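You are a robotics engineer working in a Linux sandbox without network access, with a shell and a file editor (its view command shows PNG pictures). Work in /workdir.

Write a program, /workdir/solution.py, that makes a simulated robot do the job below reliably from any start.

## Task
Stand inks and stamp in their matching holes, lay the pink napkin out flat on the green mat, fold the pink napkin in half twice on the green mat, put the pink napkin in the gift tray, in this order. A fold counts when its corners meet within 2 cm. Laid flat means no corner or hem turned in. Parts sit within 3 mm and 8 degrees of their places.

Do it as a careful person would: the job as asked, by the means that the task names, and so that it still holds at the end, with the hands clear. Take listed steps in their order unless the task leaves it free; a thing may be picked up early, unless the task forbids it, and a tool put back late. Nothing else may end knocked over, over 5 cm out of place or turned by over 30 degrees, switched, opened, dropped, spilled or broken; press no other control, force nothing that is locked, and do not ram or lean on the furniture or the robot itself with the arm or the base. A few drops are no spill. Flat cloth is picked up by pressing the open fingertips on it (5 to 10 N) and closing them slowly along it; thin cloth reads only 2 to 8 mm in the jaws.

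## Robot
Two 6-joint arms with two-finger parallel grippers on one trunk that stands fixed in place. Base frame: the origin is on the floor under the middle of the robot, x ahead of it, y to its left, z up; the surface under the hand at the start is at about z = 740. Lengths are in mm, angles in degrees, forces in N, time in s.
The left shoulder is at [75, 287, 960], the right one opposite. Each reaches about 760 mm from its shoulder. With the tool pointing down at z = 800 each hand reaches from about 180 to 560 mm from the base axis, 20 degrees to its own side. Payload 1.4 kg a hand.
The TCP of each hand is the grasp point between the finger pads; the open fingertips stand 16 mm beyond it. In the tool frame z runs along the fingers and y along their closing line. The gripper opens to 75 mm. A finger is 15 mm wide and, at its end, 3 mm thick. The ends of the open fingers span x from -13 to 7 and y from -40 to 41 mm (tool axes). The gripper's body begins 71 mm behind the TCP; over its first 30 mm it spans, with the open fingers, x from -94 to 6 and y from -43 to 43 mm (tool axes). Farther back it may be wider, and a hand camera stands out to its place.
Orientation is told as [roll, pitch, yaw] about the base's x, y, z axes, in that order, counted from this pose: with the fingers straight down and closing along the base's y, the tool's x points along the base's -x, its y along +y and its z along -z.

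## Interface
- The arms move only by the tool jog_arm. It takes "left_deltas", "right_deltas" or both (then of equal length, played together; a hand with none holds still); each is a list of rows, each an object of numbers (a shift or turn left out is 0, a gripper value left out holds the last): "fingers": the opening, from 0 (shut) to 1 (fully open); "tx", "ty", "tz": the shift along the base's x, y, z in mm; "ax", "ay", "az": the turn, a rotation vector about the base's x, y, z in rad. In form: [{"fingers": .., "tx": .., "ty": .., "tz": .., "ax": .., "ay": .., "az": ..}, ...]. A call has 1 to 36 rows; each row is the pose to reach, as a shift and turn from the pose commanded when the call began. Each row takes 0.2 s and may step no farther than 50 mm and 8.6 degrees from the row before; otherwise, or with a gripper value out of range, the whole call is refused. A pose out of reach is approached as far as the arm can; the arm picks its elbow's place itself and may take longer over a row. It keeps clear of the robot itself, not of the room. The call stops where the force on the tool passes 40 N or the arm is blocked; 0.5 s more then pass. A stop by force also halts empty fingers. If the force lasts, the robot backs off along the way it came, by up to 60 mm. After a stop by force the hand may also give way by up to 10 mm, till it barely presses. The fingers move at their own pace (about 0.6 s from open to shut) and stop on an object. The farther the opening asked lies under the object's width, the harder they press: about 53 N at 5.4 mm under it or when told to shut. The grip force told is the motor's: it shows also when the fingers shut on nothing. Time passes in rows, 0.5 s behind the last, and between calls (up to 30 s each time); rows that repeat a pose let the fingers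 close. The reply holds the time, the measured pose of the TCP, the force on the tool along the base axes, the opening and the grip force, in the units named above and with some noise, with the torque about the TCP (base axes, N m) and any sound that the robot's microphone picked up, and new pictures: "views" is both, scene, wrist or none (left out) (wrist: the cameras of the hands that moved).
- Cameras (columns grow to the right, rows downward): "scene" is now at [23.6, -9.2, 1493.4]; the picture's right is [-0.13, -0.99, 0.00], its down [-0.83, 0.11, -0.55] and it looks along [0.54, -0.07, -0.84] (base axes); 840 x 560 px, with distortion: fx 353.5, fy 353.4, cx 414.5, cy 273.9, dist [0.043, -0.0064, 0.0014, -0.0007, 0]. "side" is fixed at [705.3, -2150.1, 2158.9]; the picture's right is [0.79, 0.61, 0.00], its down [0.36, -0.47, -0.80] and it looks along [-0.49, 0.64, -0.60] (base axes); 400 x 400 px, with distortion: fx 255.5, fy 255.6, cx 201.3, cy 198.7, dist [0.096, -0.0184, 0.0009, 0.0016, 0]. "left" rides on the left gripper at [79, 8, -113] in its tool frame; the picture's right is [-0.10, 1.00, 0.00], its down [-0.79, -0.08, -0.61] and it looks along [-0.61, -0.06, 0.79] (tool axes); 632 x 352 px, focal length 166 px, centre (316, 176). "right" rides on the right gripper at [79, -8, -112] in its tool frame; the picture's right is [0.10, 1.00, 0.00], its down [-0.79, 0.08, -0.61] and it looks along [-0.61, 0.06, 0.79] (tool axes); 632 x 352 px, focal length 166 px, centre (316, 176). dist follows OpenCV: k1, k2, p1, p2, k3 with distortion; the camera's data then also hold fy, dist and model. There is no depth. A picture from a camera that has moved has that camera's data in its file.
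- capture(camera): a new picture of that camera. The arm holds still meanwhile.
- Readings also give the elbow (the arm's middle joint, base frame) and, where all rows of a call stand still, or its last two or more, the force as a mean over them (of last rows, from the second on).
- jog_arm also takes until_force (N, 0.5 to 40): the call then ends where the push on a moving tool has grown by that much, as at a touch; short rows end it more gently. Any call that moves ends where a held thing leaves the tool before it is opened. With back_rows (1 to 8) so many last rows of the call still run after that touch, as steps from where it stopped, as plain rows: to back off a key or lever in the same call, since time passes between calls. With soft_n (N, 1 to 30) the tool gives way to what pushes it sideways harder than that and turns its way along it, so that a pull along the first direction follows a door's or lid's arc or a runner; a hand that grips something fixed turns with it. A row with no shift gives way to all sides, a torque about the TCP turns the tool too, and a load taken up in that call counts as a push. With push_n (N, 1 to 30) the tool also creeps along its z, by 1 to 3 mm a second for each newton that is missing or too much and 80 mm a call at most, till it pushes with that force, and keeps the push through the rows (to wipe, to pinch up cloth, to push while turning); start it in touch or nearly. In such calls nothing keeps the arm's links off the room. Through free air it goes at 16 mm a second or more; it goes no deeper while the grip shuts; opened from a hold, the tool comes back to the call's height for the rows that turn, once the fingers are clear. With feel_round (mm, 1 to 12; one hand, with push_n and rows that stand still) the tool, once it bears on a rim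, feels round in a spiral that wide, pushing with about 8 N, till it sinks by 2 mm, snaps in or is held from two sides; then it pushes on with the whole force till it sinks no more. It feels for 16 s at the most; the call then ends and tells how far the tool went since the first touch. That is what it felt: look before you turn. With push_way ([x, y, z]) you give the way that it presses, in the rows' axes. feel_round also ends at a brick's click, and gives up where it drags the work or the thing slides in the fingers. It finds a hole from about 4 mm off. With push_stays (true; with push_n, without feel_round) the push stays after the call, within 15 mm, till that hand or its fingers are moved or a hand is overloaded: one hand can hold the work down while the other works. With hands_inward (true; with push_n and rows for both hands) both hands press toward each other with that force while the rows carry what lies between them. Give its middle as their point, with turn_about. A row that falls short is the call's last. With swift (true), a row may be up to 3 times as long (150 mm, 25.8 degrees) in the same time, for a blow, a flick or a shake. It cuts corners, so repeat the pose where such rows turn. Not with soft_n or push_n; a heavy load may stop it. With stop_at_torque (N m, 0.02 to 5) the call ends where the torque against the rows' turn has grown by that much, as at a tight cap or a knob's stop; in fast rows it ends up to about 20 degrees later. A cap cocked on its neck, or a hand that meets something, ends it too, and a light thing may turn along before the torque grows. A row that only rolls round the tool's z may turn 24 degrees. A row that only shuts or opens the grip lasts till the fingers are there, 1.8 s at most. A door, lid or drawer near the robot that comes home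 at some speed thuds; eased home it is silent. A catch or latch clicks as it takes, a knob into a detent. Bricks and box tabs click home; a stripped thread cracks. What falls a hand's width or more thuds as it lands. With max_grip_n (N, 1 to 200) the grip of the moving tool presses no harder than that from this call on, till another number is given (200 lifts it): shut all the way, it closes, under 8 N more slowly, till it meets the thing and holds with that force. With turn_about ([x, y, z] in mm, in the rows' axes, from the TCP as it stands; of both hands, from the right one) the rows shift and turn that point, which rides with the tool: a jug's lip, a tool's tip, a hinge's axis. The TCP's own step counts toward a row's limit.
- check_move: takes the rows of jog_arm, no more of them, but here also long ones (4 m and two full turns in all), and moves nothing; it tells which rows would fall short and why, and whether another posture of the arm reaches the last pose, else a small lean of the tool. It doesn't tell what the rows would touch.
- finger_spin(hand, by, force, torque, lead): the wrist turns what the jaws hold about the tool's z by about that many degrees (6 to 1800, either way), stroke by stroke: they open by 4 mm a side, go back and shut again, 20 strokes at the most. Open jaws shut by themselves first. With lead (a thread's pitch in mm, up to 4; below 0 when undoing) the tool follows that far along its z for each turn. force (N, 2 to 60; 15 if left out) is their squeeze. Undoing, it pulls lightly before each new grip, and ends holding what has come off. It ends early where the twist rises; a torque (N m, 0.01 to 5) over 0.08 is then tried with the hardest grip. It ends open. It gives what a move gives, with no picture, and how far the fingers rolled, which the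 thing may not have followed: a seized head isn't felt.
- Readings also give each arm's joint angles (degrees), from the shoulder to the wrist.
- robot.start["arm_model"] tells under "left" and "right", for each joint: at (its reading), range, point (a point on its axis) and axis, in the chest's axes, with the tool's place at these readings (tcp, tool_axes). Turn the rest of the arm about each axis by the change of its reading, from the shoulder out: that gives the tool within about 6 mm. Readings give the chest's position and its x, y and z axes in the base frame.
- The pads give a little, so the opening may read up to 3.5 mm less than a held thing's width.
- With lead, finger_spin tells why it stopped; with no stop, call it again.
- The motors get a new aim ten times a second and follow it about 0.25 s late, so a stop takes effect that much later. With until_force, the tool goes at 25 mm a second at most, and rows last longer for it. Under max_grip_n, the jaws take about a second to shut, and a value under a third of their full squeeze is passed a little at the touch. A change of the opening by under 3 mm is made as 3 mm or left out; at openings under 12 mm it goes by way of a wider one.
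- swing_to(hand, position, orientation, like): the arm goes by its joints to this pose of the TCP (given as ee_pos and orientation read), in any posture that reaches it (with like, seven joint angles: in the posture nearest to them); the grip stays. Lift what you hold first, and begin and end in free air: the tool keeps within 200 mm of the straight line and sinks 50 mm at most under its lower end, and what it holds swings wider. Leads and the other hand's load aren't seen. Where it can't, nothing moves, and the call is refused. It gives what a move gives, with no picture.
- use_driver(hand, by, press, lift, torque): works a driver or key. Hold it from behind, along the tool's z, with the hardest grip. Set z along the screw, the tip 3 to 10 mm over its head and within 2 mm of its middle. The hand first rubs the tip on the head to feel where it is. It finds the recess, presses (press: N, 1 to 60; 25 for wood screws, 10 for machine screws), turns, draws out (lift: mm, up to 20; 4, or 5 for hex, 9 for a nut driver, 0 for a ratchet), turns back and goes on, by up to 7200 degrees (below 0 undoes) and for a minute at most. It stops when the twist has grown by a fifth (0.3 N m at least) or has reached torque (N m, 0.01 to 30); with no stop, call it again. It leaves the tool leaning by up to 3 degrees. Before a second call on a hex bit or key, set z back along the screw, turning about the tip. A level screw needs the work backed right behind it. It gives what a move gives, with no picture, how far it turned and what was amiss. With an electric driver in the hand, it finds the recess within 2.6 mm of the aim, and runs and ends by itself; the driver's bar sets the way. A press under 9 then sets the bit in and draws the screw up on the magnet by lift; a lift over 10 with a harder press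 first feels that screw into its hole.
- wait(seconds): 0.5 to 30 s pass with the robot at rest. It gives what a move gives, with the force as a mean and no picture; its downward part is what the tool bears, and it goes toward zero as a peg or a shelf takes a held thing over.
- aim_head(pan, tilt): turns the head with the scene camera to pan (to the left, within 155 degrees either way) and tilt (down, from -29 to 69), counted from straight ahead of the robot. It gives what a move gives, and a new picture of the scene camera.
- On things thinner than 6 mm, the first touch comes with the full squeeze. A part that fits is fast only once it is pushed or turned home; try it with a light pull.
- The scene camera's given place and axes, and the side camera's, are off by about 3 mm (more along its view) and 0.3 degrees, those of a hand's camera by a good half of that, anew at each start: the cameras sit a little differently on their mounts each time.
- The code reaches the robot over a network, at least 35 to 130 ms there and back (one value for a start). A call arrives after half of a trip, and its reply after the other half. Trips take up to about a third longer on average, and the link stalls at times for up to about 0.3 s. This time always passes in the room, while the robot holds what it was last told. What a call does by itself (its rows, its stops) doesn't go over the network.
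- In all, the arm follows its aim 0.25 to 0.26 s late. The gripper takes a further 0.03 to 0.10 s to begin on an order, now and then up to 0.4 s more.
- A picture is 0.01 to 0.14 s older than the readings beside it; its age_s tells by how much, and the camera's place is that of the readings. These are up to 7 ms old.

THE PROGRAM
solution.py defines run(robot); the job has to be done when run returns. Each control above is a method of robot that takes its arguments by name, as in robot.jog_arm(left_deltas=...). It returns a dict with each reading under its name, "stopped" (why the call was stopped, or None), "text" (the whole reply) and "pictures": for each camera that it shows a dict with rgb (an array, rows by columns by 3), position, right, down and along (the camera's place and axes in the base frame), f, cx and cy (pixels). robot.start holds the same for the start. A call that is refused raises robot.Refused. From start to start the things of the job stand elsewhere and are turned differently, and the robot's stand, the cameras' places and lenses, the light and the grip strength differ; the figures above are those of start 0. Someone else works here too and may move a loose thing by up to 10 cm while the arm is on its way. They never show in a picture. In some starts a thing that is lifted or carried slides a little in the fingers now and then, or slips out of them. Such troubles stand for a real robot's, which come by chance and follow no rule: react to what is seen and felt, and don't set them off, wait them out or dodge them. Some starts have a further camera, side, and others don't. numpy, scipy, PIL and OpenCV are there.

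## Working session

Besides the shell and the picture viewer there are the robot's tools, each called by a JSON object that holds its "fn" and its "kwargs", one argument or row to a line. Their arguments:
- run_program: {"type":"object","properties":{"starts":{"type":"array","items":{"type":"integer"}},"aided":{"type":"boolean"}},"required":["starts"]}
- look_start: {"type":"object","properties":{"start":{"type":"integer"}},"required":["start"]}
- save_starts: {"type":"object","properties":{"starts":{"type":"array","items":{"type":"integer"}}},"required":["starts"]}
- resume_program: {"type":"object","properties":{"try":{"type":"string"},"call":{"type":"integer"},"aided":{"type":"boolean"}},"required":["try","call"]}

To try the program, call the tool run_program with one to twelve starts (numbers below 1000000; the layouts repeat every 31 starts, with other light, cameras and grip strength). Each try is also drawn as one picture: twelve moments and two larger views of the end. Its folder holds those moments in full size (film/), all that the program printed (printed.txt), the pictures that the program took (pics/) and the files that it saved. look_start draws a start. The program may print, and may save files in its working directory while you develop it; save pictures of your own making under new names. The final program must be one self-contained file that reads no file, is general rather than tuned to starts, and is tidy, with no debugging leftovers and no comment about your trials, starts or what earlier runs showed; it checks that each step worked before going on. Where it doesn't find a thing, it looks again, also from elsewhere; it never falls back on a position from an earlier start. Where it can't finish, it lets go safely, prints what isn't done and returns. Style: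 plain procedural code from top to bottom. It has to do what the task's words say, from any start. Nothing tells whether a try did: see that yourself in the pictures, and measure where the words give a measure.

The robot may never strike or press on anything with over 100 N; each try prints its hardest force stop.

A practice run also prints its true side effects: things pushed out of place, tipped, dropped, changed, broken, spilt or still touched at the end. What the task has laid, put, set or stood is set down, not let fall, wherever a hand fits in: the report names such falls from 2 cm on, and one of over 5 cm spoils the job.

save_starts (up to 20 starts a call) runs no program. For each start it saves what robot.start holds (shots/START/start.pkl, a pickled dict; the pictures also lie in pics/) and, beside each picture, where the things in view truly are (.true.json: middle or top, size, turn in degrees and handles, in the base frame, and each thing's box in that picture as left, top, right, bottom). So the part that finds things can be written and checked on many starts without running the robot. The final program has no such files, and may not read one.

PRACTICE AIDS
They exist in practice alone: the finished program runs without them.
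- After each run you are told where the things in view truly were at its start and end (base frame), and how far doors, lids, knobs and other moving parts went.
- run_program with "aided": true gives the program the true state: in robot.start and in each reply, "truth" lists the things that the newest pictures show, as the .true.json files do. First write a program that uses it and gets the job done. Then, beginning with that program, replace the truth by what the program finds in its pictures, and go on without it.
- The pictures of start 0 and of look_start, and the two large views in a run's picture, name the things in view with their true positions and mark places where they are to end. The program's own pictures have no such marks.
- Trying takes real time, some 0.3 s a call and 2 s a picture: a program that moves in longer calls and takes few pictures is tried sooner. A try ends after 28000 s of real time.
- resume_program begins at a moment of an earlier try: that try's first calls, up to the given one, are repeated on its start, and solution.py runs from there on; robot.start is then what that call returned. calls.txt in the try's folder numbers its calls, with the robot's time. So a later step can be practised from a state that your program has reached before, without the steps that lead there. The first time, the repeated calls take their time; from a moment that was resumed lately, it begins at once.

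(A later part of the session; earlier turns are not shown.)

```bash
cd /workdir/dev; sed -n 420,614p p4_cloth.py; cat p7_main.py; cat exp60.py; cat exp62.py
```

```text
        far = np.linalg.norm(line - tips(S, 'right'), axis=1)
        say('kite', frame, far.max())  #DEV
        if far.max() > 330 or count:
            return line
        release(S)
        options = [(0, line[far.argmax()])]


def open_out(S, line, loose):
    """Trails the napkin from one corner, takes what looks like the next one in the left hand, and lays it from both."""
    line = trail_from_corner(S, line, loose)
    if line is None or not holds_cloth(S, 'right'):
        return
    held, options = tips(S, 'right'), []
    axis = np.r_[held, np.radians(heading(line[np.linalg.norm(line - held, axis=1).argmax()] - held))]
    for corner in corners_of(line):
        ahead, aside = to_frame(axis, line[corner['index']])
        if ahead > 100 and abs(aside) > 25:
            cost, *bite = bite_near(S, 'left', line, corner['tip'])
            if cost < np.inf:
                cost += max(crowding(S, {'left': over({'left': bite}, z)['left'], 'right': S['aim']['right']}) for z in (0, 70))
                cost += abs(np.hypot(ahead, aside) - 285) / 2 + doubt(corner) / 4 - min(abs(aside), 100) / 4
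                options.append((cost, bite))
            say('shoulder', line[corner['index']], round(ahead), round(aside), round(corner['angle']), round(min(cost, 999)))  #DEV
    cost, bite = min(options, key=lambda option: option[0], default=(np.inf, None))
    if cost < 100 and pinch(S, {'left': bite}, 34, 6, line.mean(0)):
        half = np.clip(abreast(tips(S, 'left'), held)[1] - 10, 95, 125)
        lay_out(S, -1, half, dict.fromkeys(SIDES, 0), 70)


def edge_bites(S, line, most):
    """Bites for both hands at the two corners that are likeliest to be neighbours, or None if that costs too much."""
    pairs, best = [], (most, None)
    for first, second in itertools.permutations(corners_of(line), 2):
        ends = [first['tip'], second['tip']]
        if np.linalg.norm(ends[0] - ends[1]) > 225:
            again = all(any(np.linalg.norm(end - spot) < 80 for spot in S['let go at']) for end in ends)
            pairs.append((edge_doubt(line, first, second) + 22 * again + 8 * S['dice'].random(), ends))
    for cost, ends in sorted(pairs, key=lambda pair: pair[0]):
        for corners in (ends, ends[::-1]):
            yaw = np.degrees(abreast(*corners)[0][2])
            if abs(yaw) < 105 and cost + abs(yaw) / 8 < best[0]:
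                found = {side: bite_near(S, side, line, corner, yaw) for side, corner in zip(SIDES, corners)}
                total = cost + abs(yaw) / 8 + found['left'][0] + found['right'][0]
                if total < best[0]:
                    bites = {side: found[side][1:] for side in SIDES}
                    best = min(best, (total + max(crowding(S, over(bites, z)) for z in (0, 70)), bites), key=lambda entry: entry[0])
    say('edge', round(best[0]), [round(pair[0]) for pair in sorted(pairs, key=lambda pair: pair[0])[:4]], best[1] and [(int(np.linalg.norm(corners_true(S) - b[0], axis=1).argmin()), round(np.linalg.norm(corners_true(S) - b[0], axis=1).min())) for b in best[1].values()])  #DEV
    return best[1]


def spread(S, line, opened):
    """Takes the napkin by two corners and lays it out on the mat.  False if none are found."""
    bites = edge_bites(S, line, 200 if opened else 95)
    if bites and pinch(S, bites, 34, 8, line.mean(0)):
        start, half = abreast(tips(S, 'left'), tips(S, 'right'))
        twists = {side: wrap(bites[side][1] - np.degrees(start[2])) for side in SIDES}
        taut = opened and half > 115
        lay_out(S, np.sign(to_frame(start, line.mean(0))[0]), half if taut else max(half - 8, 95), twists, 0 if taut else 50)
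    return bool(bites)


def lift_off(S, sides=tuple(SIDES)):
    poses = {side: hand(S, side) for side in sides}
    move(S, {side: [(p + UP * 3, R), (p + UP * 50, R)] for side, (p, R) in poses.items()}, step=18)


def strokes(S, ways, opening):
    """The bites at the start and at the end of each hand's (start, end) on the cloth, for those hands that get there."""
    starts, ends = {}, {}
    for side, (start, end) in ways.items():
        options = []
        for yaw in -SIDES[side] * np.array([0, 25, 50, 75]):
            (cost, lean), (later, leaned) = stance(S, side, start, yaw, opening), stance(S, side, end, yaw, opening)
            options.append((cost + later + abs(yaw) / 10, yaw, lean, leaned))
        cost, yaw, lean, leaned = min(options, key=lambda option: option[0])
        if cost < 100:
            starts[side], ends[side] = (start, yaw, lean), (end, yaw, leaned)
    return starts, ends


def drag(S, ways, force):
    """Presses both hands on the cloth and slides each from its start to its end.  False if that is out of reach."""
    starts, ends = strokes(S, ways, 24)
    if len(starts) < 2:
        return False
    if come_down(S, starts, 24) and press(S, starts, force):
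        move(S, {side: pressing(S, side, pose, force) for side, pose in over(ends, 0).items()}, step=8, hold=2)
        say('dragged', [np.r_[ends[side][0] - starts[side][0], tips(S, side) - ends[side][0]].round().astype(int).tolist() for side in SIDES], flat_errors(S))  #DEV
    lift_off(S)
    return True


def corner_for(side, way):
    """Which of the four corners is a hand's at the napkin's far (way 1) or near (-1) end."""
    return {('right', 1): 0, ('left', 1): 1, ('left', -1): 2, ('right', -1): 3}[side, way]


def slide(S, line, ahead):
    """Slides the napkin by its two leading corners to so far ahead of the mat's middle, which draws it smooth."""
    corners, most = four_corners(line), max(abs(ahead) + 6, 40)
    front, back = PRESS_REACH[1] - NAPKIN / 2, PRESS_REACH[0] + NAPKIN / 2
    now, goal = frame_of(corners), flat_place(S, np.clip(S['mat'][0] + ahead, back - most, front + most) - S['mat'][0])
    way, inset, ways = 1 if now[0] < goal[0] else -1, max(30, goal[0] - front, back - goal[0]), {}
    for side, sign in SIDES.items():
        spot = to_frame(now, corners[corner_for(side, way)]) - [way * inset, sign * 38]
        ways[side] = from_frame(now, spot, 0)[:2], from_frame(goal, spot + [0, sign * 8], 0)[:2]
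    say('slide', ahead, now, goal, round(inset))  #DEV
    return drag(S, ways, 4)


def comb(S, line, way):
    """Slides the far (way 1) or near (-1) hem off the mat and back over its edge, which turns out what is tucked under."""
    S['tag'] = 'out'  #DEV
    return slide(S, line, 60 * way) and slide(S, look_at_napkin(S), -16 * way)


def square_up(S, line, skew):
    """Stretches the shorter diagonal.  skew: by how much the one from the far right corner is the longer."""
    corners, ways = four_corners(line), {}
    for side, sign in SIDES.items():
        tip = corners[corner_for(side, sign * np.sign(skew))]
        outward = unit(tip - corners.mean(0))
        ways[side] = tip - 50 * outward, tip - (44 - 0.5 * min(abs(skew), 30)) * outward
    return drag(S, ways, 7)


def iron(S, line, corners, raised=0.0):
    """Brushes each hand's corner outward with the shut fingertips, just above the cloth, and presses it flat."""
    spots, blunt, ways = four_corners(line), bluntness(line), {}
    for side, k in corners.items():
        inward = unit(spots.mean(0) - spots[k])
        ways[side] = spots[k] + inward * max(44, 2 * blunt[k] + 20), spots[k] + inward * 11
    starts, ends = strokes(S, ways, 0)
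    before = corners_true(S), nap()[:, 2] - 742  #DEV
    if starts and come_down(S, starts, 0, raised + 7):
        move(S, over(ends, raised + 4.5), step=6, hold=1)
        low = [miss(S, side).round().astype(int).tolist() for side in ends]  #DEV
        press(S, ends, 6)
        say('ironed', corners, [int(np.linalg.norm(before[0] - ends[side][0], axis=1).argmin()) for side in ends], low, [(tips(S, side) - ends[side][0]).round().astype(int).tolist() for side in ends], (corners_true(S) - before[0]).round().astype(int).tolist(), before[1].round(), (nap()[:, 2] - 742).round())  #DEV
    if starts:
        lift_off(S, starts)


def touch_up(S, line, rough, done):
    """Does the next thing that can smooth a napkin that lies nearly flat, and gives its name.  None if nothing is left."""
    corners, blunt = four_corners(line), bluntness(line)
    skew = np.linalg.norm(corners[0] - corners[2]) - np.linalg.norm(corners[1] - corners[3])
    worse = 1 if blunt[:2].max() > blunt[2:].max() else -1
    say('blunt', blunt.round(), 'skew %.0f' % skew, 'own', [int(np.linalg.norm(corners_true(S) - c, axis=1).argmin()) for c in corners])  #DEV
    inward = 1 if corners[:, 0].mean() < S['mat'][0] else -1
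    pulled = 'pull' in done and off_rim(S['mat'], line).max() < 0 or done.count('pull') > 2
    for way in (inward, -inward)[:1 + pulled]:
        if ('iron', way) not in done:
            iron(S, line, {side: corner_for(side, way) for side in SIDES})
            return 'iron', way
    if not pulled and slide(S, line, 24 * inward):
        return 'pull'
    if abs(skew) > 9 and rough < 14 and done.count('stretch') < 2 and square_up(S, line, skew):
        return 'stretch'
    for way, least in ((worse, 5.8), (-worse, 8.5)):
        if rough > least and ('comb', way) not in done and comb(S, line, way):
            return 'comb', way
    return None


def lay_flat(S, loose=()):
    """Works on the napkin till it lies flat on the mat.  Gives its outline and the plan for the first fold.

    loose lists places where the napkin's own corners are known to lie.
    """
    spreads, done = [], []
    for count in range(80):
        line = look_at_napkin(S)
        fill = area(line) / NAPKIN ** 2
        rough = roughness(line) if fill > 0.8 else np.inf
        say('RESULT', S.get('tag'), flat_errors(S), 'area %.3f rough %.1f' % (fill, rough), 'depth', depth_in(line, corners_true(S)).round(), 'z', (nap()[:, 2] - 742).round())  #DEV
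        near = rough < (45 if spreads.count(True) > 1 else 26) and np.linalg.norm(line.mean(0) - flat_place(S, 0)[:2]) < 100
        if near and (step := touch_up(S, line, rough, done)):
            done.append(step)
            S['tag'] = step if isinstance(step, str) else step[0] + 'NF'[step[1] > 0]  #DEV
            continue
        if rough < 8 + max(count - 12, 0) / 10 and off_rim(S['mat'], line).max() < 0:
            plan = plan_first_fold(S, line)
            if plan[0] < 200 + 10 * count:
                return line, plan
        if fill > 0.45 and spreads.count(False) < 3 and len(spreads) < 10 and spread(S, line, fill > 0.8):
            spreads.append(bool(fill > 0.8))
        else:
            open_out(S, line, loose)
            spreads, loose = [], ()
        S['tag'] = 'open' if not spreads else 'spread' if spreads[-1] else 'hang'  #DEV
        done = []
        release(S)
    raise Trouble('the napkin does not come to lie flat')


# ---------------------------------------------------------------- the job

def pack_napkin(S, undone):
    """Folds the napkin and puts it in the tray, and carries the tray back to where it stood."""
    for _ in range(3):
        make_room(S)
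        line = fold_twice(S)
        checkpoint(S, 'twice%d' % DEV['calls'])  #DEV
        undone[:] = STEPS[3:]
        if put_in_tray(S, line):
            checkpoint(S, 'in')  #DEV
            break
        undone[:] = STEPS[1:]
        take_out(S)
    else:
        raise Trouble('the napkin does not come to lie neatly in the tray')
    undone[:] = STEPS[4:]
    if not move_tray(S, S['tray home'], 16, loaded=True):
        raise Trouble('the tray cannot be carried back')
    S['tag'] = 'home'  #DEV
    line = look_at_napkin(S, z=CLOTH_Z + 4)
    judged(S, line)  #DEV
    undone[:] = [] if lies_in_tray(S, line) else STEPS[3:4]


STEPS = ['standing the inks and the stamp in their holes', 'laying the napkin flat', 'folding it twice',
         'putting it in the tray', 'leaving the tray in its place']


def run(robot):
    robot = Wrap(robot)  #DEV
    S = begin(robot)
    undone = list(STEPS)
    try:
        get_ready(S)
        checkpoint(S, 'ready')  #DEV
        stand_parts(S)
        checkpoint(S, 'parts')  #DEV
        undone.pop(0)
        pack_napkin(S, undone)
    except (Trouble, robot.Refused) as trouble:
        print('Trouble:', trouble)
        release(S, [side for side in SIDES if 'mat' in S and holds_cloth(S, side)])
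    except Exception: print(traceback.format_exc())  #DEV
    withdraw(S)
    print('Not done: ' + '; '.join(undone) if undone else 'Done.')
    print(' \n' * 1100)  #DEV
DEV['limit']=2650
_pack=pack_napkin
def pack_napkin(S,undone):
    _pack(S,undone);say('FINISHED',undone)
    while time.time()-DEV['T0']<2000:
        take_out(S);_pack(S,undone);say('FINISHED',undone)
DEV['limit']=2250
def tframe(S,ref):
    C=corners(S);o=np.argsort(to_frame(ref,C)[:,0]);n,f=C[o[:2]].mean(0),C[o[2:]].mean(0);yaw=heading(f-n)
    return np.r_[(n+f)/2+76*toward(yaw+90),np.radians(yaw)],np.linalg.norm(f-n)
def snap(S,fr): return to_frame(fr,corners(S)).T.round(1).tolist()+[(nap()[:,2]-742).round().tolist()]
def two_bites(S,fr,along,insets,opening,want):
    points=hand_points(opening);best=(np.inf,None)
    for right in sorted(range(0,29,4),key=lambda r:abs(r-want)):
        for left in range(12,49,4):
            if not 36<=left+right<=64 or abs(right-want)+left/6>best[0]: continue
            b={'left':(from_frame(fr,[along,78-insets[0]],0)[:2],np.degrees(fr[2])-90,left),'right':(from_frame(fr,[along,insets[1]-78],0)[:2],np.degrees(fr[2])+90,right)}
            c=sum(max(strain(S,s,over(b,z)[s],points) for z in (-10,50)) for s in SIDES)
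            if c<30: best=min(best,(c+3*crowding(S,over(b,-6))+abs(right-want)+left/6,b),key=lambda e:e[0])
    return best[1] if best[0]<60 else None
def press2(S,bites,F):
    return move(S,{s:[pose,pressing(S,s,pose,F[s])] for s,pose in over(bites,0).items()},step=10,hold=2)
def close2(S,bites,F,to,speed,R):
    for k in range(6):
        rows=max(round((max(width(S,s) for s in bites)-to)/speed)+1,2)
        steps={s:np.linspace(width(S,s),to,rows+1)[1:] for s in bites}
        if grip(S,{s:np.where(v<4,0,v) for s,v in steps.items()},rows=rows): break
        R.setdefault('stops',[]).append([width(S,s) for s in bites])
        if F: press2(S,bites,F)
def hm(S,bites): return [np.r_[to_frame(np.r_[0,0,np.radians(b[1])],tips(S,s)-b[0]),(lambda p,R:p[2]+TIP*R[2,2]-MAT_Z)(*hand(S,s)),np.degrees(hand(S,s)[1][2,1])].round(1).tolist() for s,b in bites.items()]
def draw_out(S,fr):
    fr,L=tframe(S,fr);R=dict(v='reset',a=snap(S,fr));withdraw(S)
    ways={s:(from_frame(fr,[g*(L/2-45),-10],0)[:2],from_frame(fr,[g*(156-45+8),-10],0)[:2]) for s,g in SIDES.items()}
    drag(S,ways,6);R['b']=snap(S,fr);say('TRIAL',R)
    S['tag']='reset';look_at_napkin(S)
def pre_gather(S,fr,along,R,pick):
    R.update(y=pick([0,12,25]),lean=pick([4,16,28]),F0=pick([5,10,18]),to=pick([0,15,30]),op0=pick([60,72]))
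    b={'left':(from_frame(fr,[along,R['y']],0)[:2],np.degrees(fr[2])-90,R['lean'])};F={'left':R['F0']}
    if strain(S,'left',over(b,-10)['left'],hand_points(72))>40: return None
    withdraw(S,['right']);come_down(S,b,R['op0']);R['a']=snap(S,fr);press2(S,b,F);R['m0']=hm(S,b)
    close2(S,b,F,R['to'],5,R);R['g']=snap(S,fr);R['w0']=width(S,'left')
    return b
def trial(S,fr,n,pick):
    fr,L=tframe(S,fr)
    if L<298: draw_out(S,fr);fr,L=tframe(S,fr)
    v=pick([1,1,1,1,1,2,3,3]);along=19.5*pick([-1,0,0,1]);insets=pick([18,24,32]),pick([18,24])
    R=dict(v=v,n=n,along=along,insets=insets,opening=pick([52,60,70]) if v!=2 else 70,speed=pick([3,5,9]) if v==1 else 5)
    F=R['F']={'left':pick([6,10,16]),'right':pick([3,6,10,16,24])}
    bites=two_bites(S,fr,along,insets,R['opening'],pick([4,12,20,28]))
    if bites is None: return say('no bites')
    R['leans']=[b[2] for b in bites.values()]
    if v==3:
        b=pre_gather(S,fr,along,R,pick)
        if b is None: return say('no pre')
        move(S,over(b,7),hold=1);grip(S,{'left':40});move(S,over(b,60),step=20);R['g2']=snap(S,fr)
        keep(S,hand_picture(S,'left'),'arch');R['opening']=pick([44,56]);F=R['F']=pick([None,{'left':4,'right':4}])
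        move(S,over({'left':bites['left']},70))
    come_down(S,bites,R['opening'])
    if v!=3: R['a']=snap(S,fr)
    if F: press2(S,bites,F)
    else: move(S,over(bites,5),hold=1);settle(S,bites,1.5,2)
    R['p']=snap(S,fr);R['m']=hm(S,bites);pics=v==3 or n%3==0
    if pics: keep(S,hand_picture(S,'right'),'pressed')
    if v==2:
        close2(S,bites,F,28,5,R);R['g']=snap(S,fr);move(S,over(bites,14),hold=2);R['g2']=snap(S,fr)
        move(S,over(bites,5),hold=1);settle(S,bites,1.5,2);R['m2']=hm(S,bites);F=None
    close2(S,bites,F,0,R['speed'],R);R['c']=snap(S,fr);R['w']=[width(S,s) for s in SIDES];R['mc']=hm(S,bites)
    if pics: keep(S,hand_picture(S,'right'),'closed')
    if v!=1:
        move(S,over(bites,45),step=14,hold=1);R['l']=snap(S,fr);keep(S,hand_picture(S,'right'),'lifted');F={'left':5,'right':5};press2(S,bites,F)
    grip(S,dict.fromkeys(SIDES,np.linspace(10,R['opening'] if v==1 else 72,7)),rows=8)
    move(S,over(bites,20),step=14);R['o']=snap(S,fr);say('TRIAL',R)
    if v!=1: lift_off(S)
def lone_fold(S,fr,pick):
    fr,L=tframe(S,fr);R=dict(v=4);S['tag']='lone'
    line=look_at_napkin(S);plan=plan_second_fold(S,line)
    if not plan[0]<np.inf: return
    _,frame,_,stages,start=plan
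    def pk(o): return 0 if 0 in o else 16 if 16 in o else 72 if 72 in o else 10
    b=pre_gather(S,fr,0,R,pk);hold=(0,-90,16)
    move(S,over(b,28),step=12,hold=1)
    def sweep(way,**k): return move(S,{'left':[carrying(S,'left',w,hold,*st)[1] for w,st in way]},**k)
    ahead,height,trail=stages[0];top=np.r_[from_frame(frame,[ahead,0],0)[:2],frame[2]]
    up=[(fr+(top-fr)*s,(0,height+20*(1-s**2),trail*s)) for s in np.linspace(0,1,7)]
    sweep([(fr,(0,height/2,0)),up[0]],step=24);sweep(up[1:],step=26,turn=5,hold=3);R['h']=snap(S,frame);keep(S,head_picture(S),'lonehang')
    sweep([(frame,np.add(a,np.subtract(c,a)*s)) for a,c in zip(stages,stages[1:]) for s in (0.5,1)],step=26,hold=2)
    R['laid']=snap(S,frame);say('TRIAL',R);grip(S,{'left':22});sweep([(frame,(-39,16,stages[-1][2]))],step=10);S['last']=frame;look_at_fold(S)
def fold_twice(S):
    for _ in range(3):
        line,plan=lay_flat(S);S['tag']='fold1';fold(S,plan,44,7,3,12);line=look_at_fold(S)
        if misfit(line,316,158)<25: break
    trials(S,line)
def trials(S,line):
    rng=np.random.default_rng();pick=lambda o:o[rng.integers(len(o))]
    fr=plan_second_fold(S,line)[4];n=0
    while time.time()-DEV['T0']<DEV.get('until',2000) and n<DEV.get('most',99):
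        trial(S,fr,n,pick);n+=1
    draw_out(S,fr);lone_fold(S,fr,pick)
    raise Trouble('end of experiment')
```

```bash
cd /workdir/dev; cat p6_tray.py; cat harness.py explib.py
```

```text
# ---------------------------------------------------------------- moving the tray, and putting the napkin in it

# Where the tray can be held: (u, v) on a wall and the wall's way in degrees.
WALL_GRIPS = ([(u, v, way) for u in (-103, 103) for v in (-45, -15, 20, 60, 105) for way in (-90, 90)]
              + [(u, 138, way) for u in (-60, 0, 60) for way in (0, 180)])
WALL_OPENING = 20.0
# The way of the fingertips in towing the packet in, as (distance from the middle of the tray's floor, height).
TOW = ((180, 50), (100, 52), (20, 36), (-50, 20), (-106, 16))


def with_tray(S, frame):
    """The scene as it would be with the tray in another frame."""
    scene = dict(S, tray=frame)
    scene['feet'] = {colour: hole_place(scene, colour) for colour in S['placed']}
    return scene


def on_wall(frame, hold, height):
    """The left hand's pose with its fingertips astride the tray's wall, at a height over the rim."""
    u, v, way, lean = hold
    return tips_at(from_frame(frame, [u, v], RIM_Z + height), tool(np.degrees(frame[2]) + way, lean))


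def way_between(start, goal, count):
    return np.linspace(start, np.r_[goal[:2], start[2] + wrap(goal[2] - start[2], 2 * np.pi)], count)


def wall_grip(S, goal, packet=None):
    """The best (cost, hold) for carrying the tray to a frame, with the fingers clear of a packet that lies in it."""
    points = hand_points(WALL_OPENING)
    points, best = points[points[:, 2] < -20], (np.inf, None)
    scenes = [with_tray(S, frame) for frame in way_between(S['tray'], goal, 3)]
    for u, v, way in WALL_GRIPS:
        bias = np.hypot(u, v + 30) / 6 - 17 + abs(v + 30) / 15
        if packet is not None:
            bias += 3 * max(22 - np.linalg.norm(packet - from_frame(S['tray'], [u, v], 0)[:2], axis=1).min(), 0)
        for lean in sorted(range(-15, 42, 4), key=lambda lean: abs(lean - 5)):
            cost = bias + abs(lean - 5) / 5
            for scene in scenes:
                if cost < best[0]:
                    cost += max(strain(scene, 'left', on_wall(scene['tray'], (u, v, way, lean), z), points) for z in (-16, 40))
            best = min(best, (cost, (u, v, way, lean)), key=lambda entry: entry[0])
    return best


def carry_tray(S, goal, packet=None):
    """Lifts the tray a little by its wall and sets it down in another frame."""
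    cost, hold = wall_grip(S, goal, packet)
    say('carry tray', S['tray'] * [1, 1, 57.3], goal * [1, 1, 57.3], cost, hold)  #DEV
    frames = way_between(S['tray'], goal, 6)
    if cost > 150 or not travel(S, 'left', on_wall(frames[0], hold, 15), hold=1, fingers={'left': WALL_OPENING}):
        return
    settle(S, ['left'], 2, 3)
    move(S, {'left': on_wall(frames[0], hold, -15)}, step=10, hold=1)
    settle(S, ['left'], 2.5, 2)
    if miss(S, 'left')[2] < 6:
        grip(S, {'left': [13, 7, 0, 0]}, rows=4)
        say('wall', width(S, 'left'), miss(S, 'left'))  #DEV
        if (0.9 < width(S, 'left') < 9 and move(S, {'left': on_wall(frames[0], hold, 3)}, step=6, hold=1)
                and move(S, {'left': [on_wall(frame, hold, 3) for frame in frames[1:]]}, step=12, turn=3, hold=2)):
            settle(S, ['left'], 3, 2)
        p, R = S['aim']['left']
        move(S, {'left': (at(p, on_wall(goal, hold, -17)[0][2]), R)}, step=6, hold=2)
    let_go(S, 'left', WALL_OPENING)


def move_tray(S, goal, within=12.0, loaded=False):
    """Brings the tray to a frame and checks that it got there.  loaded: the folded napkin lies in it."""
    for count in range(5):
        pic = look_for_tray(S)
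        off = S['tray'] - goal
        say('tray off', off[:2], wrap(np.degrees(off[2])))  #DEV
        if np.linalg.norm(off[:2]) < within and abs(wrap(np.degrees(off[2]))) < within / 2:
            return True
        if count < 4:
            packet = napkin_outline(pic, S['mat'], FLOOR_Z + 10) if loaded else None
            steps = [frame for frame in way_between(S['tray'], goal, 4)[:0:-1] if wall_grip(S, frame, packet)[0] < 90]
            carry_tray(S, steps[0] if steps else goal, packet)
    return False


def tray_faults(S, frames):
    """By how many mm the tray, in each of these frames, would come too near the wall, the trunk or the table's edge."""
    rim = in_frames(frames, oblong(-TRAY_HALF[0], *TRAY_HALF))
    return np.maximum([rim[..., 1].max(1) - S['mat'][1] - WALL_FROM_MAT + 25, TRUNK_X + 25 - rim[..., 0].min(1),
                       S['mat'][0] - 165 - frames[:, 0]], 0).sum(0)


def make_room(S):
    """Moves the tray to the left where it, or what stands in it, is in the way of the work on the mat."""
    def lack(frames):
        rim = in_frames(frames, oblong(-TRAY_HALF[0], *TRAY_HALF))[..., 1].min(1)
        holes = in_frames(frames, list(HOLES.values()))[..., 1].min(1)
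        return np.maximum(max(S['mat'][1] + 200, 130) - rim, max(S['mat'][1] + 230, 230) - holes)

    if lack(S['tray'][None])[0] > 0:
        changes = grid([-40, 0, 40], np.arange(10, 330, 10), np.radians(np.arange(-90, 91, 10)))
        frames = S['tray'] + changes
        costs = 2 * np.maximum(lack(frames) + 25, 0) + 5 * tray_faults(S, frames) + np.abs(changes) @ [0.1, 0.1, 12]
        move_tray(S, min(frames[np.argsort(costs)[:12]], key=lambda frame: wall_grip(S, frame)[0] // 20), 20)


def closed_corner(line):
    """The frame at the packet's near left corner, where all its layers join; its x runs along the diagonal."""
    corners = four_corners(line)
    middle = corners.mean(0)
    corner = corners[((corners - middle) @ toward(115)).argmax()]
    frame = np.r_[corner, np.radians(heading(middle - corner))]
    return np.r_[from_frame(frame, [to_frame(frame, line)[:, 0].min(), 0], 0)[:2], frame[2]]


def towing(S, frame, ahead, height):
    """The pose of the left hand with its fingertips on a frame's x axis, and closing along it."""
    point, yaw = from_frame(frame, [ahead, 0], MAT_Z + height), wrap(np.degrees(frame[2]) + 110, 180) - 20
    return max((tips_at(point, tool(yaw, lean)) for lean in range(4, 42, 2)), key=lambda pose: min(margin(S, 'left', *pose), 8))


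def nip(S, corner, inside):
    """Grips the packet's corner: one finger rests on it, and the other one comes up to that from outside."""
    openings = np.linspace(inside + 10, 0, 7)
    above = [towing(S, corner, inside - openings[0] / 2, height) for height in (50, 15)]
    if not (travel(S, 'left', above[0], hold=1, fingers={'left': openings[0]}) and move(S, {'left': above[1]}, step=15, hold=1)):
        return False
    settle(S, ['left'], 2, 3)
    a = nap()  #DEV
    poses = [pressing(S, 'left', towing(S, corner, inside - opening / 2, 2), 2.5) for opening in openings]
    move(S, {'left': poses[0]}, step=8, hold=2)
    if not move(S, {'left': poses[1:]}, hold=2, fingers={'left': openings[1:]}):
        grip(S, {'left': 0})
    say('nip', inside, corner * [1, 1, 57.3], width(S, 'left'), to_frame(corner, tips(S, 'left')), gaps().max(), (to_frame(corner, nap()) - to_frame(corner, a)).T.round().tolist())  #DEV
    return move(S, {'left': towing(S, corner, inside - 8, 12)}, step=8, hold=1) and holds_cloth(S, 'left')


def lane(tray, slant):
    """The frame in the middle of the tray's floor whose x runs to one (slant 1) or the other (-1) of its free corners."""
    return np.r_[from_frame(tray, FLOOR_MIDDLE, 0)[:2], tray[2] + np.radians(90 + 45 * slant)]


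def dock(S, corner):
    """The frame for the tray that has a free corner just before the packet's corner, and the slant of the lane from there."""
    options = []
    for swerve, slant in grid(np.arange(-40, 21, 4), [-1, 1]):
        way = corner[2] + np.radians(swerve)
        turn = way - np.radians(90 + 45 * slant)
        frame = np.r_[from_frame(np.r_[from_frame(np.r_[corner[:2], way], [-190, 0], 0)[:2], turn], -FLOOR_MIDDLE, 0)[:2], turn]
        cost = abs(swerve) / 2 + abs(wrap(np.degrees(turn - S['tray'][2]))) / 15 + tray_faults(S, frame[None])[0] / 2
        cost += strain(with_tray(S, frame), 'left', towing(S, lane(frame, slant), *TOW[-1]), hand_points(20))
        options.append((cost, frame, slant, swerve))
    say('dock', [(round(c), (f * [1, 1, 57.3]).round().tolist(), int(w), int(v)) for c, f, w, v in sorted(options, key=lambda o: o[0])[:3]])  #DEV
    options = sorted(options, key=lambda option: option[0])[:5]
    return min(options, key=lambda option: option[0] + min(wall_grip(S, option[1])[0], 60))[1:3]


def put_in_tray(S, line):
    """Brings the tray up to the packet, and tows that by its closed corner over the wall.  True if it lies neatly inside."""
    for inside in (25, 28, 25, 31):
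        look_for_tray(S)
        frame, slant = dock(S, closed_corner(line))
        if not move_tray(S, frame, 14):
            raise Trouble('the tray cannot be brought up to the napkin')
        line = look_at_napkin(S, z=CLOTH_Z + 4)
        checkpoint(S, 'staged%d' % DEV['calls'])  #DEV
        S['last'] = lane(S['tray'], slant)  #DEV
        if misfit(line, 158, 156) > 22:
            return False
        if nip(S, closed_corner(line), inside):
            move(S, {'left': [towing(S, lane(S['tray'], slant), *stage) for stage in TOW]}, step=10, turn=4, hold=2)
        release(S, ['left'], 20, 12)
        S['tag'] = 'tray'  #DEV
        line = look_at_napkin(S, z=CLOTH_Z + 4)
        judged(S, line)  #DEV
        if off_tray(S, line).min() < 1:
            return lies_in_tray(S, line)
    return False


def lies_in_tray(S, line):
    say('in tray', within_floor(S, line).min().round(), misfit(line, 160, 156))  #DEV
    return within_floor(S, line).min() > -12 and misfit(line, 160, 156) < 30


def take_out(S):
    """Lifts a napkin that has come to lie badly off the tray, and lays it on the mat."""
    for _ in range(4):
        look_for_tray(S)
        line = look_at_napkin(S)
        if off_tray(S, line).min() > 0:
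            return
        cost, *bite = bite_near(S, 'left', line, line.mean(0) + S['dice'].normal(0, 15, 2))
        frame = best_frame(S, frames_round(S, np.arange(0, 360, 30)), oblong(0, 300, 80), [('left', (0, 0), 500), ('left', (330, 0), 520)])
        if cost < np.inf and pinch(S, {'left': bite}, 34, 6):
            lay(S, frame, 330, {'left': (0, None)})
        release(S)

# ---- development harness
import pickle, base64, zlib, time
np.set_printoptions(precision=1, suppress=True, linewidth=200)
DEV = {'calls': 0, 'truth': {}, 'n': 0, 'T0': time.time()}
class Wrap:
    def __init__(self, robot):
        self.r = robot; self.start = robot.start; self.Refused = robot.Refused; self.note(robot.start)
    def note(self, rep):
        for t in rep.get('truth', []) or []:
            DEV['truth'][t['name'] + ('_top' if 'top' in t else '')] = t
        if 't' in rep: DEV['t'] = rep['t']
    def __getattr__(self, name):
        def call(**k):
            if time.time() - DEV['T0'] > DEV.get('limit', 3300): DEV['limit'] = 1e9; raise TimeoutError('dev limit')
            DEV['calls'] += 1
            rep = getattr(self.r, name)(**k); self.note(rep)
            odd = [l for l in rep['text'].split('\n') if not l.startswith(('t:', 'left_', 'right_', 'chest', 'head pan', 'left joints allow', 'right joints allow', 'taken', 'hardest', 'stops so far', 'stopped'))]
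            if odd: print('NOTE', DEV['calls'], odd)
            return rep
        return call
def nap():
    t = DEV['truth'].get('pink napkin'); return np.array(t['own_corners']) if t else np.zeros((4, 3))
def say(*a):
    print('[%d %.0fs r%.0f]' % (DEV['calls'], DEV.get('t', 0), time.time() - DEV['T0']), *a)
def naplog(tag):
    t = DEV['truth'].get('pink napkin')
    if t: say(tag, 'open', t['lies_open'], 'top', t['top_z'], np.array(t['own_corners']).astype(int).tolist(), {k: v for k, v in t.items() if k not in ('name', 'centre', 'corners', 'top_z', 'own_corners', 'lies_open', 'box')} or '')
def keep(S, pic, tag=''):
    DEV['n'] += 1
    pickle.dump((pic, dict(DEV['truth']), {s: hand(S, s) for s in SIDES}, {s: width(S, s) for s in SIDES}, S.get('mat')), open('p%03d_%s_%s.pkl' % (DEV['calls'], pic.get('side', 'head'), tag), 'wb'))
    return pic
def checkpoint(S, tag):
    d = {k: v for k, v in S.items() if k not in ('robot', 'reply')}
    pickle.dump((d, DEV['calls'], DEV['truth']), open('ck_%s.pkl' % tag, 'wb')); say('checkpoint', tag)
def restore(robot):
    d, DEV['calls'], DEV['truth'] = pickle.loads(zlib.decompress(base64.b64decode(RESUME)))
    robot = Wrap(robot)
    S = dict({'astray': set(), 'let go at': []}, **d, robot=robot, reply=robot.start)
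    if 't' not in robot.start:
        S['reply'] = robot.wait(seconds=0.5)
    return S
RESUME = None
def leads(S): return {s: np.degrees(S['command'][s] - joints_read(S, s)).round(1).tolist() for s in SIDES}
NAMES = dict(blue='blue ink bottle', red='red ink bottle', yellow='yellow ink bottle', green='green ink bottle', brown='snowflake stamp')
def truth_error(S, colour, foot):
    T = DEV['truth']
    if NAMES[colour] not in T: return None
    return foot[:2] - T[NAMES[colour]]['centre'][:2] - S['mat'][:2] + T['green mat_top']['top'][:2], T[NAMES[colour]]['tilt']
def truth_hole(colour):
    T = DEV['truth']
    if NAMES[colour] not in T: return None
    t, b = T['gift tray'], T[NAMES[colour]]
    return b['centre'][:2] - from_frame(np.r_[t['centre'][:2], np.radians(t['yaw'])], HOLES[colour], 0)[:2], b['foot_top_z'][0], b['tilt']
def corners(S): return nap()[:,:2]+S['mat'][:2]-DEV['truth'].get('green mat_top',{'top':S['mat']})['top'][:2]

import traceback
def flat_errors(S):
    C=nap()[:,:2];return np.array([np.linalg.norm(C[k]-C[k-1]) for k in range(4)]+[np.linalg.norm(C[0]-C[2]),np.linalg.norm(C[1]-C[3])]).astype(int)
def gaps():
    C=nap();return np.array([np.linalg.norm(C[a]-C[b]) for a,b in ((0,1),(2,3),(1,2),(3,0),(0,2),(1,3))]).astype(int)
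def shown(S,tag):
    S['tag']=tag;line=look_at_napkin(S);C=four_corners(line)
    say('RESULT',tag,gaps(),np.linalg.norm(C-np.roll(C,1,0),axis=1).astype(int),np.array(cv2.minAreaRect(np.float32(line))[1]).astype(int),int(area(line)**.5),S.get('F'));return line
def judged(S,line):
    C=four_corners(line);fr=S.get('last',np.zeros(3))
    say('JUDGE',S['tag'],gaps(),'rect',np.array(sorted(cv2.minAreaRect(np.float32(line))[1])).astype(int),'area',int(area(line)**.5),'sides',np.linalg.norm(C-np.roll(C,1,0),axis=1).astype(int),to_frame(fr,corners(S)).T.round().astype(int).tolist(),(nap()[:,2]-742).astype(int))
corners_true = corners
_stand_parts=stand_parts
def stand_parts(S):
    try: _stand_parts(S)
    except Trouble as t: say('PARTS FAILED',t); S['heap']=[]; withdraw(S)
def ask(S,paths):
    rows={}
    for side,poses in paths.items():
        p0,R0=forward(side,S['command'][side]);rows[side+'_deltas']=[]
        for pose in poses:
            p,R=forward(side,joints_for(S,side,*pose))
            rows[side+'_deltas'].append(dict(zip(('tx','ty','tz','ax','ay','az'),map(float,np.r_[p-p0,rotvec(R@R0.T)]))))
    DEV['calls']+=1
    return S['robot'].r.check_move(**rows)['text']
def revive(robot,call):
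    S=restore(robot);DEV['calls']=call
    for side in SIDES: start_afresh(S,side)
    look_for_tray(S);return S
def state(S,tag):
    S['tag']=tag;line=look_at_napkin(S)
    say('STATE',tag,'area %.3f rough %.1f'%(area(line)/312**2,roughness(line)),'depth',depth_in(line,corners(S)).round(),'z',(nap()[:,2]-742).round());return line
def closeup(S,side,xy,yaw=None):
    travel(S,side,aloft(S,side,xy,MAT_Z+25,yaw),hold=1,fingers={side:60});keep(S,hand_picture(S,side),'close')
def closeups(S,line):
    try:
        C=corners(S);c=line.mean(0);spots=[C.mean(0)] if np.ptp(C,axis=0).max()<120 else [C[C[:,1].argmin()],C[C[:,1].argmax()]]
        for xy in spots:
            side='right' if len(spots)==1 or xy[1]<c[1] else 'left'
            for lean in (0,28)[:3-len(spots)]:
                p=at(xy+8*unit(c-xy),MAT_Z+32);f=reaching(S,side,p,heading(c-xy),lean,5)
                if f and room(S,side,tips_at(p,tool(*f)),hand_points(75))>5:
                    travel(S,side,tips_at(p,tool(*f)),hold=2,fingers={side:75});keep(S,hand_picture(S,side),'close')
            withdraw(S,[side])
    except TimeoutError: raise
    except Exception: print(traceback.format_exc())
```

```bash
cd /workdir/dev; sed -n 1,420p p1_base.py
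```

```text
"""Stands the inks and the stamp in the gift tray, lays the napkin flat, folds it twice and puts it in the tray.

Lengths are in mm and angles in radians unless a name or a comment says degrees.  A pose is (position, rotation
matrix).  S is the dict that holds the robot, its last reply and all that has been measured so far.
"""
import itertools

import cv2
import numpy as np
from scipy.ndimage import gaussian_filter1d, map_coordinates, maximum_filter1d
from scipy.optimize import least_squares
from scipy.spatial.transform import Rotation

# ---------------------------------------------------------------- the arms

SIDES = {'left': 1, 'right': -1}
DOWN = np.diag([-1.0, 1.0, -1.0])
UP = np.array([0.0, 0.0, 1.0])
JOINT_POINTS = np.array([[60, 0, 919], [80, 0, 960], [80, 0, 1224], [325, 0, 1284], [325, 0, 1210], [325, 0, 1210.0]])
JOINT_AXES = np.array([[0, 0, 1], [0, 1, 0], [0, 1, 0], [0, 1, 0], [1, 0, 0], [0, 0, 1.0]])
HOME_TCP = np.array([281, 0, 1043.7])
JOINT_LOW = np.radians([-140, -80, -68, -172, -80, -112])
JOINT_HIGH = np.radians([140, 110, 80, -5, 80, 112])
BACKLASH = np.radians([0.17, 0.05, 0.02, 0.02, 0.12, 0.07])
STIFFNESS = np.array([80, 80, 80, 10, 10, 10.0])
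JOINT_LAG = np.array([0, 0, 0, 0.45, 0.45, 0.45])
TIP = 16.0


def rot(vector):
    return cv2.Rodrigues(np.asarray(vector, float))[0]


def rotvec(R):
    return Rotation.from_matrix(R).as_rotvec()


def unit(v):
    return np.asarray(v, float) / (np.linalg.norm(v, axis=-1, keepdims=True) + 1e-12)


def heading(v):
    return np.degrees(np.arctan2(v[1], v[0]))


def toward(degrees):
    return np.array([np.cos(np.radians(degrees)), np.sin(np.radians(degrees))])


def wrap(degrees, period=360):
    return (degrees + period / 2) % period - period / 2


def at(xy, z):
    return np.array([xy[0], xy[1], z], float)


def grid(*ranges):
    return np.array(list(itertools.product(*ranges)), float)


def tool(yaw=0.0, lean=0.0, roll=0.0):
    """Fingers down, the hand facing yaw, the fingers leaning ahead by lean and to the left by roll (degrees)."""
    yaw, lean, roll = np.radians([yaw, lean, roll])
    return rot([0, 0, yaw]) @ rot([roll, 0, 0]) @ rot([0, -lean, 0]) @ DOWN


def arm_base(side):
    return np.array([60.0, 300.0 * SIDES[side]])


def forward(side, q):
    R, t = np.eye(3), np.array([0.0, 300.0 * SIDES[side], 0.0])
    for point, axis, angle in zip(JOINT_POINTS, JOINT_AXES, q):
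        turn = rot(axis * angle)
        t, R = R @ (point - turn @ point) + t, R @ turn
    return R @ HOME_TCP + t, R @ DOWN


def inverse(side, p, R):
    """Joint angles for a pose; the arm is taken as stretched where the pose is too far."""
    wrist = p + R @ [-44, 0, -166.3] - at(arm_base(side), 960)
    pan = np.arctan2(wrist[1], wrist[0])
    M = rot([0, 0, -pan]) @ R @ DOWN
    pitch, tilt, spin = np.arctan2(M[0, 2], M[2, 2]), -np.arcsin(np.clip(M[1, 2], -1, 1)), np.arctan2(M[1, 0], M[1, 1])
    r, z = np.hypot(wrist[0], wrist[1]) - 20 + 74 * np.sin(pitch), wrist[2] + 74 * np.cos(pitch)
    upper, fore, span = 264.0, np.hypot(245, 60), np.hypot(r, z)
    shoulder = np.arctan2(r, z) - np.arccos(np.clip((upper ** 2 + span ** 2 - fore ** 2) / (2 * upper * span), -1, 1))
    slope = np.arctan2(r - upper * np.sin(shoulder), z - upper * np.cos(shoulder)) - np.arctan2(245, 60)
    return np.array([pan, shoulder, slope - shoulder, pitch - slope, tilt, spin])


def read_pose(reply, side):
    R = Rotation.from_euler('xyz', reply[side + '_orientation'], degrees=True).as_matrix() @ DOWN
    return np.array(reply[side + '_ee_pos'], float), R


def true_pose(side, model, q):
    """Where the tool is at these joint readings; model holds joint offsets (degrees), base shift, camera errors."""
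    p, R = forward(side, q + np.radians(model[:6]))
    return p + model[6:9], R


def joints_for(S, side, p, R):
    model = S['model'][side]
    return inverse(side, p - model[6:9], R) - np.radians(model[:6])


def margin(S, side, p, R):
    """Degrees that the joints have left to their limits at a pose; below 0 it is out of reach."""
    q = joints_for(S, side, p, R)
    return np.degrees(min((q - JOINT_LOW).min(), (JOINT_HIGH - q).min()))


def joints_read(S, side):
    return inverse(side, *read_pose(S['reply'], side))


def joints_now(S, side):
    q = joints_read(S, side)
    return q - BACKLASH * np.tanh((S['command'][side] - q) / 0.003)


def hand(S, side):
    return true_pose(side, S['model'][side], joints_now(S, side))


def friction(q):
    """By how much each joint's command has to lead it before it moves."""
    reach = 264 * np.sin(q[1]) + 130
    return np.radians([0.25, 0.35 + 0.0042 * max(reach, 60), 1.0, 0.7, 0.85, 0.75])


# ---------------------------------------------------------------- moving

class Trouble(Exception):
    """The job cannot be carried on."""


def send(S, plans, fingers=None, **options):
    """Plays rows of commanded joint angles, one list for each side, and keeps track of the command."""
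    count = len(next(iter(plans.values())))
    for first in range(0, count, 36):
        rows = {}
        for side, plan in plans.items():
            p0, R0 = forward(side, S['command'][side])
            rows[side + '_deltas'] = []
            for k in range(first, min(first + 36, count)):
                p, R = forward(side, plan[k])
                row = dict(zip(('tx', 'ty', 'tz', 'ax', 'ay', 'az'), map(float, np.r_[p - p0, rotvec(R @ R0.T)])))
                if fingers and side in fingers:
                    openings = np.atleast_1d(fingers[side])
                    row['fingers'] = float(np.clip(openings[min(k, len(openings) - 1)] / 75, 0, 1))
                rows[side + '_deltas'].append(row)
        if first + 36 < count:
            S['reply'] = S['robot'].jog_arm(**rows, **dict(options, views='none'))
        else:
            S['reply'] = S['robot'].jog_arm(**rows, **dict({'views': 'none'}, **options))
        for side, plan in plans.items():
            S['command'][side] = plan[min(first + 36, count) - 1]
        if S['reply']['stopped']:
            print('stopped:', S['reply']['stopped'])
            for side in plans:
                S['command'][side] = joints_read(S, side)
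                S['aim'][side] = hand(S, side)
            return False
        if 'out of reach' in S['reply']['text']:
            for side in plans:
                start_afresh(S, side)
            return False
    return True


def start_afresh(S, side):
    """Makes the command known again, after the robot has changed it by itself, by swinging to where the hand is."""
    reply = S['reply']
    S['command'][side] = joints_read(S, side)
    try:
        S['reply'] = S['robot'].swing_to(hand=side, position=list(reply[side + '_ee_pos']), like=list(reply[side + '_joint angles']),
                                         orientation=list(reply[side + '_orientation']))
        S['astray'].discard(side)
    except S['robot'].Refused:
        S['astray'].add(side)
        say('swing refused', side)  #DEV
    S['aim'][side] = hand(S, side)


def between(a, b, share):
    return a[0] + (b[0] - a[0]) * share, rot(rotvec(b[1] @ a[1].T) * share) @ a[1]


def move(S, paths, step=38.0, turn=6.5, hold=0, fingers=None, **options):
    """Leads the hands through lists of true poses, with the joints' friction allowed for.  False if stopped."""
    paths = {side: [S['aim'][side]] + (path if isinstance(path, list) else [path]) for side, path in paths.items()}
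    poses = {side: [] for side in paths}
    for k in range(len(next(iter(paths.values()))) - 1):
        need = max(max(np.linalg.norm(path[k + 1][0] - path[k][0]) / step,
                       np.degrees(np.linalg.norm(rotvec(path[k + 1][1] @ path[k][1].T))) / turn) for path in paths.values())
        count = max(1, int(np.ceil(need - 1e-6)))
        for side, path in paths.items():
            poses[side] += [between(path[k], path[k + 1], (i + 1) / count) for i in range(count)]
    plans = {}
    for side, path in paths.items():
        last = joints_read(S, side)
        lead = S['command'][side] - last
        plans[side] = []
        angles = [np.clip(joints_for(S, side, *pose), JOINT_LOW, JOINT_HIGH) for pose in poses[side]]
        for q, after in zip(angles, angles[1:] + angles[-1:]):
            limit = friction(q)
            lead = np.clip(lead + np.clip(5 * (q - last), -0.7 * limit, 0.7 * limit), -limit, limit)
            plans[side].append(q + lead + JOINT_LAG * (after - q))
            last = q
        plans[side] += plans[side][-1:] * hold
        S['aim'][side] = path[-1]
    return send(S, in_small_steps(S, plans), fingers, **options)


def in_small_steps(S, plans):
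    """Splits any row that is longer than the robot accepts."""
    def too_long(side, rows):
        poses = [forward(side, q) for q in rows]
        return any(np.linalg.norm(p1 - p0) > 48.5 or np.degrees(np.linalg.norm(rotvec(R1 @ R0.T))) > 8.3
                   for (p0, R0), (p1, R1) in zip(poses, poses[1:]))

    result = {side: [S['command'][side]] for side in plans}
    for k in range(len(next(iter(plans.values())))):
        count = 2
        while any(too_long(side, np.linspace(result[side][-1], plan[k], count)) for side, plan in plans.items()):
            count += 1
        for side, plan in plans.items():
            result[side] += list(np.linspace(result[side][-1], plan[k], count)[1:])
    return {side: rows[1:] for side, rows in result.items()}


def miss(S, side):
    """How far the fingertips are from where they are meant to be."""
    (p, R), (p_aim, R_aim) = hand(S, side), S['aim'][side]
    return p + TIP * R[:, 2] - p_aim - TIP * R_aim[:, 2]


def settle(S, sides, within=1.5, tries=4):
    """Works off what friction has left between the hands and their aims, the slant of the closing line included."""
    for _ in range(tries):
        plans = {}
        for side in sides:
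            slant = np.degrees(hand(S, side)[1][2, 1] - S['aim'][side][1][2, 1])
            if max(np.linalg.norm(miss(S, side)), 4 * abs(slant)) > within:
                goal, q = joints_for(S, side, *S['aim'][side]), joints_read(S, side)
                error = goal - joints_now(S, side)
                way, lead = np.sign(error), S['command'][side] - q
                wanted = q + error + way * np.clip(way * lead, 0.65 * friction(q), friction(q) + np.radians(1.5))
                plans[side] = [np.where(np.abs(error) > np.radians(0.08), wanted, S['command'][side])] * 2
        if not plans or not send(S, in_small_steps(S, plans)):
            break


def tips_at(point, R):
    """The pose that puts the fingertips at a point."""
    return np.asarray(point, float) - TIP * R[:, 2], R


def reaching(S, side, point, yaw=None, lean=10, spare=10, roll=0):
    """Yaw and lean, as near to the wished ones as reach allows, for the fingertips at a point; None if too far."""
    bearing = heading(point[:2] - arm_base(side))
    yaw = bearing if yaw is None else bearing + wrap(yaw - bearing)
    options = [(extra + 45 * share * abs(yaw - bearing) / 30, yaw + share * (bearing - yaw), lean + extra)
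               for share in np.linspace(0, 1, 6) for extra in range(0, 90 - int(lean), 3)]
    for _, turned, leaned in sorted(options):
        if margin(S, side, *tips_at(point, tool(turned, leaned, roll))) > spare:
            return turned, leaned
    return None


def grip(S, openings, rows=3, **options):
    """Moves the fingers to these openings (mm) with the arms at rest."""
    return send(S, {side: [S['command'][side]] * rows for side in openings}, openings, **options)


def width(S, side):
    return S['reply'][side + '_width']


def parked(side):
    return np.array([270.0, 300.0 if side == 'left' else -400.0, 1130.0]), tool(0 if side == 'left' else -25, 35)


def park(S, sides=tuple(SIDES), **options):
    return move(S, {side: parked(side) for side in sides}, step=44, **options)


# ---------------------------------------------------------------- cameras

def camera_axes(pic):
    u, _, v = np.linalg.svd(np.array([pic['right'], pic['down'], pic['along']], float).T)
    return u @ v


def placed(pic, p, R):
    return dict(pic, position=np.asarray(p, float), right=R[:, 0], down=R[:, 1], along=R[:, 2])


def nudged(pic, x):
    return placed(pic, pic['position'] + x[:3], rot(np.radians(x[3:6])) @ camera_axes(pic))


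def project(pic, points):
    c = (np.asarray(points, float) - pic['position']) @ np.array([pic['right'], pic['down'], pic['along']], float).T
    depth = np.maximum(c[..., 2], 1e-3)
    x, y = c[..., 0] / depth, c[..., 1] / depth
    if 'dist' in pic:
        k1, k2, p1, p2, k3 = pic['dist']
        r2 = np.minimum(x * x + y * y, 3.0)
        k = 1 + r2 * (k1 + r2 * (k2 + r2 * k3))
        x, y = x * k + 2 * p1 * x * y + p2 * (r2 + 2 * x * x), y * k + p1 * (r2 + 2 * y * y) + 2 * p2 * x * y
    return np.stack([x * pic['f'] + pic['cx'], y * pic.get('fy', pic['f']) + pic['cy']], -1)


def rays(pic, pixels):
    K = np.array([[pic['f'], 0, pic['cx']], [0, pic.get('fy', pic['f']), pic['cy']], [0, 0, 1]])
    flat = np.asarray(pixels, float).reshape(-1, 1, 2)
    flat = cv2.undistortPoints(flat, K, np.array(pic.get('dist', np.zeros(5)), float)).reshape(-1, 2)
    return np.c_[flat, np.ones(len(flat))] @ camera_axes(pic).T


def on_plane(pic, pixels, z):
    d = rays(pic, pixels)
    return pic['position'] + d * ((z - pic['position'][2]) / np.minimum(d[:, 2], -1e-3))[:, None]


def in_picture(pic, pixels, border=2):
    height, breadth = pic['rgb'].shape[:2]
    return ((pixels >= border) & (pixels <= [breadth - 1 - border, height - 1 - border])).all(-1)


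def sample(image, pixels):
    """The image's values at any array of pixel positions."""
    flat = np.asarray(pixels, float).reshape(-1, 2)
    layers = image[..., None] if image.ndim == 2 else image
    values = np.stack([map_coordinates(layers[..., c], flat.T[::-1], output=np.float32, order=1, mode='nearest')
                       for c in range(layers.shape[2])], -1)
    return values.reshape(np.shape(pixels)[:-1] + image.shape[2:])


def mounted(pic, mount, side, model, q):
    """A hand camera's picture with the place that the arm's model gives it."""
    p, R = true_pose(side, model, q)
    return placed(pic, p + R @ (mount[0] + model[9:12]), R @ rot(np.radians(model[12:15])) @ mount[1])


def hand_picture(S, side):
    """A new picture of a hand's camera, placed where that camera truly is."""
    S['reply'] = S['robot'].jog_arm(**{side + '_deltas': [{}]}, views='wrist')
    pic = S['reply']['pictures'][side]
    p, R = read_pose(S['reply'], side)
    S['mount'][side] = R.T @ (np.array(pic['position'], float) - p), R.T @ camera_axes(pic)
    return dict(mounted(pic, S['mount'][side], side, S['model'][side], joints_now(S, side)), side=side,
                white=S['white'].get(side))


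def head_picture(S):
    pic = S['robot'].capture(camera='scene')['pictures']['scene']
    return nudged(dict(pic, position=np.array(pic['position'], float), white=S['white'].get('head')), S['head error'])


# ---------------------------------------------------------------- the mat, and calibrating on its grid

TABLE_Z = 740.0
MAT_Z = 742.0
MAT_SIZE = np.array([380.0, 420.0])
GRID_SHARE = 0.9434


def to_frame(frame, points):
    """Points in a flat frame (x, y, turn)."""
    c, s = np.cos(frame[2]), np.sin(frame[2])
    return (np.asarray(points, float)[..., :2] - frame[:2]) @ np.array([[c, -s], [s, c]])


def from_frame(frame, points, z):
    c, s = np.cos(frame[2]), np.sin(frame[2])
    xy = np.asarray(points, float) @ np.array([[c, s], [-s, c]]) + frame[:2]
    return np.concatenate([xy, np.broadcast_to(z, xy.shape[:-1])[..., None]], -1)


def smooth(pic, sigma=1.0):
    return cv2.GaussianBlur(pic['rgb'].astype(np.float32), (0, 0), sigma)


def square(size):
    return np.ones((size, size), np.uint8)


def mat_mask(pic):
    red, green, blue = np.moveaxis(smooth(pic), -1, 0)
    mask = (((green - red) / (green + red + 20) > 0.09) & (green > 0.95 * blue)).astype(np.uint8)
    mask = cv2.morphologyEx(cv2.morphologyEx(mask, cv2.MORPH_CLOSE, square(5)), cv2.MORPH_OPEN, square(5))
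    count, labels, stats, _ = cv2.connectedComponentsWithStats(mask)
    if count < 2:
        return mask
    return np.isin(labels, 1 + np.flatnonzero(stats[1:, 4] > 0.1 * stats[1:, 4].max())).astype(np.uint8)


def mat_rim(pic, mask):
    """Pixels where the mat borders on the bare table."""
    outlines = cv2.findContours(mask, cv2.RETR_EXTERNAL, cv2.CHAIN_APPROX_NONE)[0]
    if not outlines:
        return np.zeros((0, 2))
    rim = np.vstack([outline[:, 0] for outline in outlines]).astype(float)
    rim = rim[in_picture(pic, rim, 5)][::2]
    soft = cv2.GaussianBlur(mask.astype(np.float32), (0, 0), 2)
    inward = sample(np.dstack([cv2.Sobel(soft, -1, 1, 0), cv2.Sobel(soft, -1, 0, 1)]), rim)
    inward /= np.linalg.norm(inward, axis=1)[:, None] + 1e-6
    image = smooth(pic)
    greenness = (image[..., 1] - image[..., 0]) / (image[..., 1] + image[..., 0] + 20)
    sharp = sample(greenness, rim + 2.5 * inward) - sample(greenness, rim - 2.5 * inward) > 0.12
    red, green, blue = sample(image, rim - 4 * inward).T
    bare = (green > 0.95 * np.median(image[..., 1][mask > 0])) & (red + blue < 2.14 * green) & (blue > 0.64 * red)
    return rim[sharp & bare]
```

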